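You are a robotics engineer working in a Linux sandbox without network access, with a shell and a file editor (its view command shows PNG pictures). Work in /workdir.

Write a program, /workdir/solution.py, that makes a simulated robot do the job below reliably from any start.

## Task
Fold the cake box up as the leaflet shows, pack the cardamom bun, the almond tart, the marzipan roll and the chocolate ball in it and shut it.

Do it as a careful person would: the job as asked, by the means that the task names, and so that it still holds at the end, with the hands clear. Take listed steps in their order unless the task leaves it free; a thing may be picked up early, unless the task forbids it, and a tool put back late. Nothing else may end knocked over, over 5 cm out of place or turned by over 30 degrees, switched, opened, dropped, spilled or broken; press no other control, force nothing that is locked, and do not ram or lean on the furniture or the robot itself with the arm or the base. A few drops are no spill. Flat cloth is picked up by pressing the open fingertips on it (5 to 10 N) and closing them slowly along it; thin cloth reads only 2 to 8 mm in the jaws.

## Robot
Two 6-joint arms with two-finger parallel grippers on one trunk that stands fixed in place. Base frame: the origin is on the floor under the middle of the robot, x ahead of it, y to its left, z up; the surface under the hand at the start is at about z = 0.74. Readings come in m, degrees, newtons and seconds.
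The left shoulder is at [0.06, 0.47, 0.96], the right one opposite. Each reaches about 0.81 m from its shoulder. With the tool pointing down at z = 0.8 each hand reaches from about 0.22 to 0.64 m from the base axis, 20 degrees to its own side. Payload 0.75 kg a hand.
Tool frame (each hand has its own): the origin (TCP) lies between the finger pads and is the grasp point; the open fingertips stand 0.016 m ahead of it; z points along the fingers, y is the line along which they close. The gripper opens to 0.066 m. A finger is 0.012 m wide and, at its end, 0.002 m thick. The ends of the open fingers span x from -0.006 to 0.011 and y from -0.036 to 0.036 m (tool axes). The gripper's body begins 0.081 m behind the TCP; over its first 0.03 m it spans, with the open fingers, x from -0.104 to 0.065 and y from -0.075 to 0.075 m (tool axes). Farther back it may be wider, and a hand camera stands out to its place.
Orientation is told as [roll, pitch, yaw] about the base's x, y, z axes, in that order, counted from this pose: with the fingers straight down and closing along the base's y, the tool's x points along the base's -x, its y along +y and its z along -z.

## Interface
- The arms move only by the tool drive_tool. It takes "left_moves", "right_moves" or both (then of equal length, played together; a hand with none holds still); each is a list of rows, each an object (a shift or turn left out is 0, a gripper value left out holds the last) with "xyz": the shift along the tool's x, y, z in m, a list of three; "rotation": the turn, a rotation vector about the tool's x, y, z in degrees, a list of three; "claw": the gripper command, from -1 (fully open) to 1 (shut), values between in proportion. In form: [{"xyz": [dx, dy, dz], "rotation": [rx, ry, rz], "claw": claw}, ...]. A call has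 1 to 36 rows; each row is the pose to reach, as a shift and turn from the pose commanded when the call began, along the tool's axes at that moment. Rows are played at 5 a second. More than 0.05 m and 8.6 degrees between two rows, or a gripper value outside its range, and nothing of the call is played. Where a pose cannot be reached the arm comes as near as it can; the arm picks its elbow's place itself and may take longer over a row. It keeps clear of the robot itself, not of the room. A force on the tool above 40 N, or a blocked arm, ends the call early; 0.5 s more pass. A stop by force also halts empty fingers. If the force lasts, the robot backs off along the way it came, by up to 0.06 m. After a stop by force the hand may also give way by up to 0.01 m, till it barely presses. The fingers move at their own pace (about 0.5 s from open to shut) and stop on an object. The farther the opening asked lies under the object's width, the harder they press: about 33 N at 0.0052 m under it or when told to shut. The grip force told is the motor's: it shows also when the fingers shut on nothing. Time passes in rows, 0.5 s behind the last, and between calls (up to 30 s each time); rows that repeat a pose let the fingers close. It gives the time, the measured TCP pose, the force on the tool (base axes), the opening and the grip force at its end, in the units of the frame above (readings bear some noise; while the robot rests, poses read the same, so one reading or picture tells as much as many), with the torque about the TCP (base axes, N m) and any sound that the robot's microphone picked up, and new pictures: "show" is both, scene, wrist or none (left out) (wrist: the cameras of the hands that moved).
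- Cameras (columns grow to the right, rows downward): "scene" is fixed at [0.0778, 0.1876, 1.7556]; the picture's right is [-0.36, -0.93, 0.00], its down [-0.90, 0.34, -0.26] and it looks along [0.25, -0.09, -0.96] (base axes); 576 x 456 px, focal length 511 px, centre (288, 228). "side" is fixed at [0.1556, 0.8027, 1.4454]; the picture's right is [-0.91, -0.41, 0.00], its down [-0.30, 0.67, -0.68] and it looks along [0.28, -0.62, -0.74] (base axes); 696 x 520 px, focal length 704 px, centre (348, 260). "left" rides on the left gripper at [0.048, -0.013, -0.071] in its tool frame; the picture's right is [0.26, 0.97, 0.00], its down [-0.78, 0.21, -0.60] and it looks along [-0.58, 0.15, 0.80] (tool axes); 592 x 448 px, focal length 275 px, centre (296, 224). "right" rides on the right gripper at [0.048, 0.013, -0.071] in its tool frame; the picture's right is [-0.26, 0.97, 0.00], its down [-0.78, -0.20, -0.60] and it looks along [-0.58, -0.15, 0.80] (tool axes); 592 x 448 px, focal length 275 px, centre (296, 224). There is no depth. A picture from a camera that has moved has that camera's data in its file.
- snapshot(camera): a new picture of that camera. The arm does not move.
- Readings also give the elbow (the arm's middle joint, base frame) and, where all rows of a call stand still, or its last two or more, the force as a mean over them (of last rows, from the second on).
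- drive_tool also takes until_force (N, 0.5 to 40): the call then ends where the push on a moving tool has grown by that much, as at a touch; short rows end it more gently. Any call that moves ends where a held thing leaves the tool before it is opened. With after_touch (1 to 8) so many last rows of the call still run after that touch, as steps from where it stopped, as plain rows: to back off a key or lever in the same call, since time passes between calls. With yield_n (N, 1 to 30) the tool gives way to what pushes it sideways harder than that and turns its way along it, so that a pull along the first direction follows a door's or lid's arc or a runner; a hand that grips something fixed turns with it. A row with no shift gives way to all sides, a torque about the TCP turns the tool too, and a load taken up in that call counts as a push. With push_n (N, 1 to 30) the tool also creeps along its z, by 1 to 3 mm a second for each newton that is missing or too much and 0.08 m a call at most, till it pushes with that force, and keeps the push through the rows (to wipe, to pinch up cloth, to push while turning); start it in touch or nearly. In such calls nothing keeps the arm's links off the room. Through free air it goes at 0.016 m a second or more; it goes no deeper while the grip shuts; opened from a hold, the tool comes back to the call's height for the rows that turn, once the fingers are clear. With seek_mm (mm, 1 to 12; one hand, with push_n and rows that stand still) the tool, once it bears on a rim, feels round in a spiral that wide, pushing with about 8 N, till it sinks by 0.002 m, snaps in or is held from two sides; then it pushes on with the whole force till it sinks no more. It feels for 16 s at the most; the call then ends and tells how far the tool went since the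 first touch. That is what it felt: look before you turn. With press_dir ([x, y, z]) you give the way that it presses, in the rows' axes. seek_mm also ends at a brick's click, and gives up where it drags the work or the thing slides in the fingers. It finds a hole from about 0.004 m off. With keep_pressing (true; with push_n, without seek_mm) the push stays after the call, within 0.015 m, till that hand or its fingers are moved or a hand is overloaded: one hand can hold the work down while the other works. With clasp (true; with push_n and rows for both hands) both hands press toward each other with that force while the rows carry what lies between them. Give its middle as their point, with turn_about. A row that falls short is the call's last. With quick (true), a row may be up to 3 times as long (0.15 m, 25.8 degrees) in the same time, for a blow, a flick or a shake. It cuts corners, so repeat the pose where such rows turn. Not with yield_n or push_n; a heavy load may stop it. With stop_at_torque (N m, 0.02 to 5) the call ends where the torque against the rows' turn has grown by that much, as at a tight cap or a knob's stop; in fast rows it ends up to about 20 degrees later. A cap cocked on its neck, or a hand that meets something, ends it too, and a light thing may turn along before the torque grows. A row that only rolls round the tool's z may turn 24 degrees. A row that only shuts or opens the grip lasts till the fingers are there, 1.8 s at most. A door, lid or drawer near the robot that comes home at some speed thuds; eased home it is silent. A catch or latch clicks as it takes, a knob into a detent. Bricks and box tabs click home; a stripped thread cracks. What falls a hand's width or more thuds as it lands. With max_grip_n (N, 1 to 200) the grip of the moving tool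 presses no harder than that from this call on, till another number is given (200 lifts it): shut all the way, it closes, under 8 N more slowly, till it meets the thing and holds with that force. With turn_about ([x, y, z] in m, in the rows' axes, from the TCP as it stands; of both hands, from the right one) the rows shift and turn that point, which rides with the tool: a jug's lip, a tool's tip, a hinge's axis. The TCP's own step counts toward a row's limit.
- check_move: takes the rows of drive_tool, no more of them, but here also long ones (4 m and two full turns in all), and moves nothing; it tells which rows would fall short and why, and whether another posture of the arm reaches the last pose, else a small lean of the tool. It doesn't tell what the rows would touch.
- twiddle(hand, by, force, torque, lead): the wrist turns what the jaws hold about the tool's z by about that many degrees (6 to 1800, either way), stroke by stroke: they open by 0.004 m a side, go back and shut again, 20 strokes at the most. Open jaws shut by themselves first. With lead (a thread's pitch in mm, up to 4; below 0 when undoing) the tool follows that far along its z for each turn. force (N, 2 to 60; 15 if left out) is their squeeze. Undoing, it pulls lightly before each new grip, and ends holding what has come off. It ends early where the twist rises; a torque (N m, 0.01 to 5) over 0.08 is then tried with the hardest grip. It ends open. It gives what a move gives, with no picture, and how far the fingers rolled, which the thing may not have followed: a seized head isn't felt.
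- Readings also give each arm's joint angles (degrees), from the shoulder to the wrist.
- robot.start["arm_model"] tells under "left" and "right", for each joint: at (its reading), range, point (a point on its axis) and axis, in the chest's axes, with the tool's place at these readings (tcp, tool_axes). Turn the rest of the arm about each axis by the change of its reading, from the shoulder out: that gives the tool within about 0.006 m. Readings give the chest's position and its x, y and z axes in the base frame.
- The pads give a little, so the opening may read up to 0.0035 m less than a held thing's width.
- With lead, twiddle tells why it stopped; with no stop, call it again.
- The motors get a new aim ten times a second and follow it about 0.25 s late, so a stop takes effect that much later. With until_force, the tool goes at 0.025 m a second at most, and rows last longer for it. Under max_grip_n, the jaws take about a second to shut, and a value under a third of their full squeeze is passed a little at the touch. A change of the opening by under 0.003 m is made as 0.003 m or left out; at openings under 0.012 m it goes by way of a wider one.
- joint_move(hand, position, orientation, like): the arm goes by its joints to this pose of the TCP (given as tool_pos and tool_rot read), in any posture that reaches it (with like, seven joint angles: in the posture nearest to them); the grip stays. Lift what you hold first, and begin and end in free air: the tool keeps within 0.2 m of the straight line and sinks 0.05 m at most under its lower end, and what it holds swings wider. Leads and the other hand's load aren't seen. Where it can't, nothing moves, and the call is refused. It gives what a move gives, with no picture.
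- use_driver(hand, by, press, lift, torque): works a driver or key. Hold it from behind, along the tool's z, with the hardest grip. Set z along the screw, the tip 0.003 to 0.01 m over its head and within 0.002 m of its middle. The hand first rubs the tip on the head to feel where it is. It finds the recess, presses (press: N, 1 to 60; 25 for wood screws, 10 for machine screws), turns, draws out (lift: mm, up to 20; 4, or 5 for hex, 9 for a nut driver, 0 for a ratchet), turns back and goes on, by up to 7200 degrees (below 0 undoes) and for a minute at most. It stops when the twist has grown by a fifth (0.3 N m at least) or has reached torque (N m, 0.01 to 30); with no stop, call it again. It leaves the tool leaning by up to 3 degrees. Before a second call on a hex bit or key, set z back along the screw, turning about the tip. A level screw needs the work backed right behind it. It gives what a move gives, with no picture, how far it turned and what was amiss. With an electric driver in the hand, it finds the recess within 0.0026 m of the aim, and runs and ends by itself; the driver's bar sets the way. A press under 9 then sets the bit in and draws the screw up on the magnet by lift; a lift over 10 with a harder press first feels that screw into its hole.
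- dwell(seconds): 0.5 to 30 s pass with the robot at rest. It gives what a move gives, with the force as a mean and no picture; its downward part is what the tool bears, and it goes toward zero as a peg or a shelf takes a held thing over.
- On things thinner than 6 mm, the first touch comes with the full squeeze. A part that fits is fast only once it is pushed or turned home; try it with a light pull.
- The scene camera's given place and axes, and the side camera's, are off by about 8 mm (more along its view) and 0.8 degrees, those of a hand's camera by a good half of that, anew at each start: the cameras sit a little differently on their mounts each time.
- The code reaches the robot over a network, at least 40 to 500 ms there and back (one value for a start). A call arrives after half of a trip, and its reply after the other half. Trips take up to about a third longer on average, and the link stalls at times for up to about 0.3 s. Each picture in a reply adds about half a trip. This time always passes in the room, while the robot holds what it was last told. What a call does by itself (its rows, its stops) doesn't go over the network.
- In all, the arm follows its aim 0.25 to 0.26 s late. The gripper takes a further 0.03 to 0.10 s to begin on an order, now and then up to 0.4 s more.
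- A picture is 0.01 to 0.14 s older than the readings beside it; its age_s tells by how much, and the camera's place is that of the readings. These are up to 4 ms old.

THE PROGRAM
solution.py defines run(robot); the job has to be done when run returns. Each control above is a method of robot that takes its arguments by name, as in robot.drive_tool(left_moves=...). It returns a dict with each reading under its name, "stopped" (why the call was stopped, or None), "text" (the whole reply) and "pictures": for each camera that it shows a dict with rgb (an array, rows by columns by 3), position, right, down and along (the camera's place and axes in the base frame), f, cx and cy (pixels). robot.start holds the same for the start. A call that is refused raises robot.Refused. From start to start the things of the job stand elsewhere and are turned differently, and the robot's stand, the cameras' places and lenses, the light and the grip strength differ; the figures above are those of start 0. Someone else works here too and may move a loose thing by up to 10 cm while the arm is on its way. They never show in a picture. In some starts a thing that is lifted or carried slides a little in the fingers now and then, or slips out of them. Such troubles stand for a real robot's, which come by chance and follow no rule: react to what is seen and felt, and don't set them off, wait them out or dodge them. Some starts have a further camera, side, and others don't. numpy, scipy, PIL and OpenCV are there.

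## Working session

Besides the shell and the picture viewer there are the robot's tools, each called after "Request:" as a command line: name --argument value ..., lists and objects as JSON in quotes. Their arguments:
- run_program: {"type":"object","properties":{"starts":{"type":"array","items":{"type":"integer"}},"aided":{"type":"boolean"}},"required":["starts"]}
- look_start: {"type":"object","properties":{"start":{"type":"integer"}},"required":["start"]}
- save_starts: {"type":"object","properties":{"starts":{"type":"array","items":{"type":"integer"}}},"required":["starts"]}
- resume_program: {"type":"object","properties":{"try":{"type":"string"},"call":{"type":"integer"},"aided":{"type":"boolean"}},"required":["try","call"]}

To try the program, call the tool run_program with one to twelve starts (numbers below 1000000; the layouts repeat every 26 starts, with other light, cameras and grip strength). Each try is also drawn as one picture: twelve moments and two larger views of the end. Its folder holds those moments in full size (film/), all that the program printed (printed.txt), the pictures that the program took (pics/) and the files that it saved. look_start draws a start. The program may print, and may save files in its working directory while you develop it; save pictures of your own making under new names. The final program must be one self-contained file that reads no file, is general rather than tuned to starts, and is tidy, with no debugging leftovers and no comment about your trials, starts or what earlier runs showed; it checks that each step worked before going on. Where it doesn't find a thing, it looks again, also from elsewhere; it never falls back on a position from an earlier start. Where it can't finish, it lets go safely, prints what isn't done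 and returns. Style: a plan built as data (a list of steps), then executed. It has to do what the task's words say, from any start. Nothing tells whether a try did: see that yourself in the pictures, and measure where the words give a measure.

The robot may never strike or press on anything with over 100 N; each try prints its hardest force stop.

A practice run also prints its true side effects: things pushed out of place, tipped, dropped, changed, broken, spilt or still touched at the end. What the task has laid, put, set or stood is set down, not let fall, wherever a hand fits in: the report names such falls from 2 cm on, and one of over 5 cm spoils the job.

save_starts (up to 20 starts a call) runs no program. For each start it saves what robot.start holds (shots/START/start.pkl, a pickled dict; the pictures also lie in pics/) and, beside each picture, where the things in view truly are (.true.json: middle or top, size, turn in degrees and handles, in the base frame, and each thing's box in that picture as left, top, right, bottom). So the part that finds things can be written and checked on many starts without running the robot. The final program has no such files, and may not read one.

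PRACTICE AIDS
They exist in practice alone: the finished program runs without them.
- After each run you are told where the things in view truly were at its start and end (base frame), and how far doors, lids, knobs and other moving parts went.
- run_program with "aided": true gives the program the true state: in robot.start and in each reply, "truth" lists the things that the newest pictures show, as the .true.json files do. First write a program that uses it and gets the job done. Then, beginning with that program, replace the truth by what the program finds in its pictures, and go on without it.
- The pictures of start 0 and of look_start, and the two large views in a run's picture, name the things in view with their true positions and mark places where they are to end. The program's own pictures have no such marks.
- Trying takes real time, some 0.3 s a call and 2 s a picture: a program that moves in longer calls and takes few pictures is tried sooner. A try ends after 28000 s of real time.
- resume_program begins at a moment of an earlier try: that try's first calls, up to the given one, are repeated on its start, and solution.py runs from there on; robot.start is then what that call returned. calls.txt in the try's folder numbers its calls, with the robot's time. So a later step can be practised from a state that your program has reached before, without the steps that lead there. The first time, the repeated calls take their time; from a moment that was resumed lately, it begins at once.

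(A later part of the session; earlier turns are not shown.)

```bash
    wall, bend, clicks = job.angle('front wall'), job.angle('inner wall'), job.rig.clicks
    start = pushing(wall, bend, 30, 0, 0, 20)
    job.travel('right', raised(start, 0.06))
    job.move('right', [start], speed=20, hold=1, free=True)
    stages = [([pushing(wall + 5, bend + 3, 30, 0, 1), pushing(max(70, wall), bend + 12, 30, 0, 3),
                pushing(85, max(55, bend + 20), 30, 0)], None),
              ([pushing(87, max(70, bend + 22), 27, 30), pushing(88, 90, 22)], None),
              ([pushing(89, 105, 17), pushing(89, 120, 12)], 14),
              ([pushing(89, 135, 7, force=6), pushing(89, 150, 3, force=8)], None),
              ([tip((-27, 10), 0, 31, (0, -3))], None), ([tip((-22, 10), 0, 24, (0, -1), 0)], 15),
              ([tip((-16, 10), 0, 18, claw=0)], 22), ([tip((-9, 10), 0, 10, claw=0)], 200)]
    for aims, grip in stages:
        job.move('right', aims, speed=8, hold=4, grip=grip)
    squeezed = job.arms['right'].width < 20
    aim = raised(job.arms['right'].aim, 0)
    job.move('right', [aim._replace(claw=w) for w in (14, 22, 22, 22, 40)] + [raised(aim, 0.1)], hold=1, grip=200)
    job.lift('left', 0.09)
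    job.locked = job.rig.clicks >= clicks + 2
    job.box[[SLOT['front wall'], SLOT['inner wall']]] = (90, 180) if squeezed else (55, 85)
    job.survey([*FRONT, *({f'{side} front ear': (60, 102)} for side in ('left', 'right'))])


def lock_front(job, spot):
    """Press on top of the rolled wall until both its tabs click into the floor."""
    clicks = job.rig.clicks
    place(job, spot)
    job.park('left')
    for x, force in ((0, 20), (-45, 23), (45, 23), (0, 26)):
        def pose(_=None):
            return job.aim((x, -73.2, 57), 90, 25, 180, 0)
        job.land('right', pose, 0.05)
        bearing = Bearing(job.rig, 'right', force, pose)
        bearing.asked = 8
        bearing.build(None)
        job.lift('right', 0.05)
        if job.rig.clicks >= clicks + 2:
            job.locked = True
            break
    job.move('right', [job.aim((0, -170, 130), 90, 25, 150)], hold=1)
    job.survey([{'front wall': (40, 100), 'inner wall': (60, 186)}])
E
cat > fin/g_pack.py <<'E'


# ------------------------------------------------------------------------------------- the lid

def on_lid(wall, lid, along, inside=0):
    """The place on the lid so far along it and off its inner face, as seen from the back wall's hinge."""
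    return 53.4 * polar(wall) + along * polar(wall + lid) + inside * polar(wall + lid + 90) + (0, 1.5)


def lid_angles(job):
    return [job.angle(name) for name in ('back wall', 'lid', 'flap')]


def look_at_lid(job, wall, lid):
    free = [{'back wall': wall, 'lid': lid}, {'flap': (30, 96)}]
    job.look(lambda: job.aim((-40, 150, 230), 0, 0, 90, JAWS), free)


def hoist_lid(job):
    """Pull the lid up by its flap, taut, so that the back wall's crease gives and the lid's stays straight."""
    hinge, (wall, lid, flap) = Hinge(job, 'back wall'), lid_angles(job)

    def holding(wall, lid, flap, claw=0, pull=0, above=0):
        place = on_lid(wall, lid, 143) + (20 + above) * polar(wall + lid + flap)
        return hinge.aim(place, wall + lid + flap - 90, claw, pull * polar(wall + lid + 15))

    job.travel('left', holding(wall, lid, flap, 34, above=70))
    job.move('left', [holding(wall, lid, flap, 34)], speed=15, hold=1, free=True)
    job.move('left', [holding(wall, lid, flap)], hold=5)
    job.move('left', [holding(max(a, wall), 8, np.interp(a, (0, 50), (flap, 45)), pull=min(4, a / 4))
                      for a in (6, 12, 20, 30)], speed=15, hold=2)
    job.move('left', [holding(a, 8, f, pull=4) for a, f in ((42, 45), (52, 43), (62, 40))], speed=15, hold=5)
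    job.move('left', [holding(45, 7, 45, pull=2), holding(24, 3, flap), holding(24, 3, flap, 36),
                      holding(24, 3, flap, 36), holding(24, 3, flap, 36, above=50)], speed=15, hold=1)
    job.box[SLOT['back wall']] = 22
    look_at_lid(job, (0, 40), (-3, 24))


def push_lid_up(job):
    """Push the back wall upright from behind the lid's far end, and let it spring back."""
    hinge, (wall, lid, _) = Hinge(job, 'back wall'), lid_angles(job)
    edge = on_lid(wall, lid, 143)

    def behind(wall, lid, force=0):
        return hinge.aim(on_lid(wall, lid, 127, -4), -50, 0, force * polar(wall + lid + 70))

    job.travel('left', hinge.aim(edge + (45, 30), -50, 0))
    job.move('left', [hinge.aim(edge + (16, -26), -50)], hold=1, free=True)
    job.move('left', [behind(a, lid + 4, 1.5) for a in np.linspace(wall - 3, 65, 5)], speed=20, hold=1)
    job.move('left', [behind(a, 12, 2) for a in (75, 85, 94)], speed=15, hold=15)
    job.move('left', [behind(a, 6) for a in (80, 65, 50, 38)] + [hinge.aim(on_lid(38, 6, 127, -4) + (40, 0), -50)],
             hold=1)
    job.box[SLOT['back wall']] = 42
    look_at_lid(job, (15, 60), (-3, 24))


def raise_lid(job, spot):
    """Break the back wall's crease while the box is empty and the right hand can hold its floor."""
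    place(job, spot)
    job.park('left')
    job.hold_down('right', (-35, 20, 3), 90, 22, 90, 18)
    if sum(lid_angles(job)[:2]) < 16:
        hoist_lid(job)
    if sum(lid_angles(job)[:2]) >= 16 and job.arms['right'].aim.force.any():
        push_lid_up(job)
    job.lift('right', 0.1)


def shut_lid(job, spot):
    """The left hand stands the back wall up and tips the lid over; the right keeps the box in place and
    pushes the flap in behind the front wall."""
    place(job, spot)
    hinge, left, right = Hinge(job, 'back wall'), job.arms['left'], job.arms['right']
    job.travel('right', job.aim((0, -112, 90), 90, 45, 180, JAWS))
    job.glance('right')
    stop = job.aim((0, -82, 40), 90, 45, 180)
    job.move('right', [job.aim((0, -92, 40), 90, 45, 180)], hold=1, free=True)
    job.move('right', [stop], speed=5, hold=1)

    def under_lid(wall, lid, along, force=0, gap=0):
        push = force * polar(wall + lid + 90) + (0, -1.5 * (force > 1))
        return hinge.aim(on_lid(wall, lid, along, -3.5 - gap), -68, JAWS, push, -JAWS / 2)

    def on_wall(lean, force, down=2):
        return hinge.aim((2.2, 45.5), -lean, JAWS, (-force, -down), JAWS / 2)

    def front(place, push=0, down=0):
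        return hinge.aim(place, 0, None, (push, -down))._replace(axes=stop.axes)

    def both(left_aims, right_aims, **how):
        job.rig.move({'left': left_aims, 'right': right_aims}, hold=2, **how)

    wall, lid, flap = lid_angles(job)
    start = under_lid(wall, lid, 75, gap=10)
    job.travel('left', start._replace(place=start.place + job.vector(0, 0.085, 0.01)))
    job.move('left', [start], speed=20, hold=1, free=True)
    job.move('left', [under_lid(wall + 3, lid, 75, 1), under_lid(68, lid + 4, 70, 1.5)], speed=10, hold=2)
    both([under_lid(80, lid + 7, 64, 2), under_lid(90, lid + 10, 58, 2.5)], [front((-158.6, 40), 1)], speed=10)
    both([on_wall(64, 4.5, 1.5)], [front((-158.6, 40), 3.5)], speed=6)
    for lean in (46, 33):
        job.move('left', [on_wall(lean, 4.5)], swing=2.5, hold=2)
    both([on_wall(31, 1)], [front((-158.6, 40))])

    job.box[[SLOT['back wall'], SLOT['lid']]] = 90, 67
    job.fit([job.rig.picture('scene'), job.rig.picture('left')], [{'back wall': (84, 96), 'lid': (48, 81)}])
    wall, lid, _ = lid_angles(job)
    edge, hanging, push = on_lid(wall, lid, 143), wall + lid + flap, 2

    def on_flap(angle, push=0, gap=0):
        return front(edge + 29 * polar(angle) + (5 + gap) * polar(angle - 90), push)

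    job.move('right', [front((-190, 45)), on_flap(hanging, gap=18)], speed=15, hold=1, free=True)
    job.move('right', [on_flap(hanging), on_flap((hanging + 250) / 2, 1), on_flap(250, 2)], speed=8, hold=2)
    inside = (-142.6, edge[1] + 29 * sin(262) + 5 * sin(172))
    for _ in range(4):
        short = inside[0] - job.local(right.tips()[0])[1] + job.local(left.finger(hinge.outer))[1] - 3
        if short > 1.5:
            push += min(2, 0.15 * short)
            both([on_wall(31, push)], [front(inside, push)], speed=6)
    both([on_wall(20, push)], [front((inside[0], 61), push, 2)], speed=6, swing=3)
    both([on_wall(20, 1, 3)], [front((-165, 66)), front((-169, 110))], speed=12)
    job.move('left', [on_wall(9, 1, 4)], swing=3, hold=2)
    job.move('right', [front((-120, 110)), front((-120, 80))], speed=15, hold=1, free=True)
    job.move('right', [front((-120, 55), down=8)], speed=6, hold=5)
    away = raised(left.aim, 0)
    job.move('left', [away._replace(place=away.place + job.vector(0, y, z)) for y, z in ((0.008, 0.004), (0.08, 0.12))],
             speed=20, hold=1)
    job.rig.dwell(15)
    job.move('right', [front((-120, 58)), front((-130, 100)), front((-200, 170))], speed=8, hold=1)
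    job.rig.dwell(5)
    job.box[[SLOT['back wall'], SLOT['lid'], SLOT['flap']]] = 90, 90, 90
    look_at_lid(job, (36, 96), (30, 96))


# ------------------------------------------------------------------------------------ the cakes

FOOT = TABLE + 0.004


def overlook(job, place, height):
    """A picture from the right hand's camera, held straight over a place."""
    for lean, spin in product((20, 28, 36), (150, 180, 120)):
        axes = leaning(spin - 90, lean, spin + 180)
        aim = Aim(place + height * UP + axes @ (TIP - mount('right', np.zeros(6))[0]), axes, JAWS)
        if job.arms['right'].reaches(aim):
            job.travel('right', aim)
            return job.rig.picture('right')
    raise Unreachable('the right hand cannot look there')


def locate_cake(job, cake):
    """Look for a cake over the tray, then wherever the scene camera suggests, then all round."""
    if job.tray is None:
        job.park('right')
        scene = job.rig.picture('scene')
        seen = [find_cake(scene, each, np.array([0.42, -0.22, FOOT]), 220) for each in CAKES.values()]
        job.tray = np.median([sighting.place for sighting in seen], 0)
    places = [job.tray, job.at(0, -110, 4), job.at(0, -20, 4), job.tray + [0.09, 0, 0], job.tray - [0.09, 0, 0],
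              job.tray - [0, 0.12, 0]]
    for place in places:
        with suppress(Unreachable):
            seen = find_cake(overlook(job, place, 0.27), cake, place, 170)
            if seen.match > 0.38:
                return seen
    raise Failed('it is nowhere to be seen')


def in_box(job, place):
    x, y, _ = job.local(place)
    return abs(x) < 78 and abs(y) < 60


def grasp(cake, foot, lean, spin):
    """The Aim at which the pads lie on both sides of a cake's widest part."""
    ahead = (cake.girth - 8) * np.tan(np.radians(lean))
    return Aim(foot + np.r_[ahead * polar(spin - 90), 8] / 1000, leaning(spin - 90, lean, spin))


def pack(job, name, spot):
    """Take a cake gently from the tray and set it down in its slot."""
    cake, arm = CAKES[name], job.arms['right']
    place(job, spot)
    job.park('left')
    seen = locate_cake(job, cake)
    if in_box(job, seen.place):
        job.packed[name] = seen.place
        return

    def put(lean):
        return grasp(cake, job.at(*cake.slot[:2], 3.5), lean, cake.slot[2] + job.box[2])

    lean = next((lean for lean in range(20, 36, 3) if arm.reaches(put(lean), raised(put(lean), 0.075))), 36)
    length, width = 2 * half_sizes(cake)
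    goal = arm.joints(put(lean))
    spins = seen.yaw + np.array([90, 270]) if length > width else np.arange(0, 360, 15)
    spins = [spin for spin in spins if arm.reaches(grasp(cake, seen.place, lean, spin))]
    if not spins:
        raise Failed('it lies out of reach')
    spin = min(spins, key=lambda s: np.abs(arm.joints(grasp(cake, seen.place, lean, s), goal) - goal)[3:].sum())
    take = grasp(cake, seen.place, lean, spin)._replace(claw=min(JAWS, width + 20))
    job.travel('right', raised(take, 0.045))
    close_up = find_cake(job.rig.picture('right'), cake, seen.place, 24)
    if close_up.match < 0.3 or np.linalg.norm(close_up.place - seen.place) > 0.009:
        raise Failed('it has been moved')
    take = grasp(cake, (seen.place + close_up.place) / 2, lean, spin)
    job.move('right', [raised(take, 0.022)], speed=12, hold=1, free=True)
    job.move('right', [take], speed=7, hold=1, free=True)
    job.move('right', [take._replace(claw=0)], hold=9, grip=3)

    def holds():
        return 0.6 * width < arm.width < 1.25 * width and arm.squeeze > 0.8

    def set_down(aim):
        job.move('right', [raised(aim, 0.015)], speed=12, hold=1, free=True)
        job.move('right', [aim], speed=5, hold=1)
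        job.move('right', [aim._replace(claw=min(JAWS, arm.width + 9))], hold=3)
        back = aim._replace(place=aim.place - 0.02 * aim.axes[:, 2])
        job.move('right', [back, raised(back, 0.085)], speed=15, hold=1, grip=200)

    try:
        if not holds():
            raise Failed('the fingers did not get it')
        job.move('right', [raised(take, 0.07)], speed=15)
        job.move('right', job.rig.arc('right', arm.aim, raised(put(lean), 0.073)), speed=22, hold=1, free=True)
        if not holds():
            raise Failed('it slipped from the fingers')
        job.glance('right')
    except Failed:
        if holds():
            job.move('right', job.rig.arc('right', arm.aim, raised(take, arm.aim.place[2] - take.place[2])), speed=22)
            set_down(take)
        raise
    set_down(put(lean))
    seen = find_cake(job.rig.picture('right'), cake, job.at(*cake.slot[:2], 3), 45)
    if seen.match > 0.25 and in_box(job, seen.place):
        job.packed[name] = seen.place


# ------------------------------------------------------------------------------------- the plan

SIDE_RIGHT = Spot((360, 190, 0), (310, 160, -3), (365, 230, 3), 28, [(150, 0)])
LID_EDGES = Spot((360, 150, 6), (325, 145, 6), (370, 200, 12), 22)
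SIDE_LEFT = Spot((418, 210, 0), (410, 195, -6), (425, 240, 0), 13)
EARS_LEFT = Spot((390, 220, 0), (368, 190, -3), (400, 240, 3), 20)
EARS_RIGHT = Spot((360, 220, 0), (320, 190, -3), (370, 235, 3), 20, [(155, -60), (155, 60)])
WEDGING = Spot((360, 215, 0), (345, 130, -3), (370, 228, 3), 25, [(0, -200)])
PACKING = Spot((335, 110, -5), (320, 100, -5), (345, 125, -5), 12)

# act(job, *details) is tried until done(job) holds. If it never does, the job goes on only if enough(job) holds.
Step = namedtuple('Step', 'what act details done enough tries', defaults=(None, 4))


def stays(name, least):
    return lambda job: job.angle(name) >= least


def crease(name, goal, least, spot, most=None):
    return Step(f'fold the {name} up', bend, (name, goal, spot, most), stays(name, goal), stays(name, least), 3)


def ear(side, end, goal, spot):
    name = f'{side} {end} ear'
    return Step(f'turn the {name} in', turn_in_ear, (side, end, goal, spot), stays(name, goal), stays(name, 55), 2)


def rolled(job):
    return job.angle('front wall') > 80 and job.angle('inner wall') > 155


def packing(name):
    return Step(f'pack the {name}', pack, (name, PACKING), lambda job: name in job.packed, tries=7)


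PLAN = [
    Step('find the blank', calibrate, (), lambda job: job.room is not None),
    crease('right side', 58, 50, SIDE_RIGHT),
    crease('right wing', 82, 74, LID_EDGES),
    crease('flap', 42, 30, LID_EDGES, most=98),
    crease('left side', 58, 50, SIDE_LEFT),
    crease('left wing', 82, 74, SIDE_LEFT),
    crease('inner wall', 7, 6, SIDE_LEFT),
    crease('left side', 86, 78, EARS_LEFT),
    ear('left', 'back', 66, EARS_LEFT),
    ear('left', 'front', 76, EARS_LEFT),
    crease('right side', 86, 78, EARS_RIGHT),
    ear('right', 'back', 66, EARS_RIGHT),
    ear('right', 'front', 76, EARS_RIGHT),
    Step('lift the front wall', wedge_front, (WEDGING,), stays('front wall', 25)),
    Step('roll the inner wall over', roll_front, (PACKING,), rolled),
    Step('click its tabs home', lock_front, (PACKING,), lambda job: job.locked, rolled, 2),
    Step('raise the back wall and lid', raise_lid, (PACKING,), stays('back wall', 33), stays('back wall', 20)),
    *map(packing, CAKES),
    Step('shut the lid', shut_lid, (PACKING,), lambda job: min(lid_angles(job)[:2]) > 83, tries=3)]


def carry_out(job, step):
    """Try a step until it is done; tells why it isn't, or None."""
    trouble = 'it did not stay'
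    for _ in range(step.tries):
        if step.done(job):
            return None
        try:
            step.act(job, *step.details)
        except Failed as failure:
            trouble = str(failure)
            job.let_go()
            if isinstance(failure, Moved):
                with suppress(Failed):
                    job.find()
                    job.survey()
    return None if step.done(job) or step.enough and step.enough(job) else trouble


def run(robot):
    job = Job(robot)
    for i, step in enumerate(PLAN):
        trouble = carry_out(job, step)
        if trouble:
            print(f'Could not {step.what}: {trouble}.')
            print('Not done:', '; '.join(left.what for left in PLAN[i:]))
            break
    else:
        print('The box is folded, packed and shut.')
    with suppress(Failed):
        job.park('left', 'right')
E
python3 - <<'E'
s=open('/workdir/fin/a_geom.py').read()
s=s.replace("from collections import namedtuple\n","from collections import namedtuple\nfrom contextlib import suppress\nfrom itertools import product\n").replace('''class Unreachable(''','''class Moved(Failed):
    """The box is not where it was last seen."""


class Unreachable(''')
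open('/workdir/fin/a_geom.py','w').write(s)
E
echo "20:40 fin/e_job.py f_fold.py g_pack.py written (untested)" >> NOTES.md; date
```

```text
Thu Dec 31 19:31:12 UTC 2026
```

```bash
cd /workdir; ls; ls fin dev; wc fin/*.py
```

```text
__pycache__
dev
dry2.py
fin
geo.py
lg.sh
lg2.sh
lg3.sh
lgs.sh
mk.sh
mk2.sh
pics
rect.py
runs
shots
solution.py
start0
v
dev:
a1.py
a10.py
a11.py
a12.py
a13.py
a2.py
a3.py
a4.py
a5.py
a6.py
a7.py
a8.py
a9.py
cal0.py
crop.py
ctl.py
dry.py
e1.py
e10.py
e11.py
e12.py
e13.py
e14.py
e15.py
e16.py
e17.py
e18.py
e19.py
e2.py
e20.py
e21.py
e22.py
e23.py
e24.py
e25.py
e26.py
e27.py
e28.py
e29.py
e3.py
e30.py
e31.py
e32.py
e33.py
e34.py
e35.py
e36.py
e37.py
e38.py
e39.py
e4.py
e40.py
e41.py
e42.py
e43.py
e44.py
e45.py
e46.py
e47.py
e48.py
e49.py
e5.py
e6.py
e7.py
e8.py
e9.py
kin.py
lib0.py
mont.py
prim.py
prim2.py
prim3.py
prim4.py
prim5.py
prim6.py
t1.py
t2.py
t3.py
vis0.py

fin:
a_geom.py
b_box.py
c_arm.py
d_find.py
e_job.py
f_fold.py
g_pack.py
t_cakes0.py
t_cakes1.py
t_cakes2.py
t_cakes3.py
t_cal.py
t_col.py
t_data.py
t_find.py
t_fit.py
t_lay.py
   152    765   5406 fin/a_geom.py
   352   2522  19656 fin/b_box.py
   218   1239  10661 fin/c_arm.py
   206   1516  11919 fin/d_find.py
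   278   1610  13526 fin/e_job.py
   243   1540  11693 fin/f_fold.py
   325   1773  14769 fin/g_pack.py
    10     73   1043 fin/t_cakes0.py
    14     67    990 fin/t_cakes1.py
    14     28   1511 fin/t_cakes2.py
    15     78   1344 fin/t_cakes3.py
    16     61   1339 fin/t_cal.py
    10     45    995 fin/t_col.py
    45    225   3705 fin/t_data.py
    11     39    885 fin/t_find.py
    22    108   1658 fin/t_fit.py
    12     53    937 fin/t_lay.py
  1943  11742 102037 total
```

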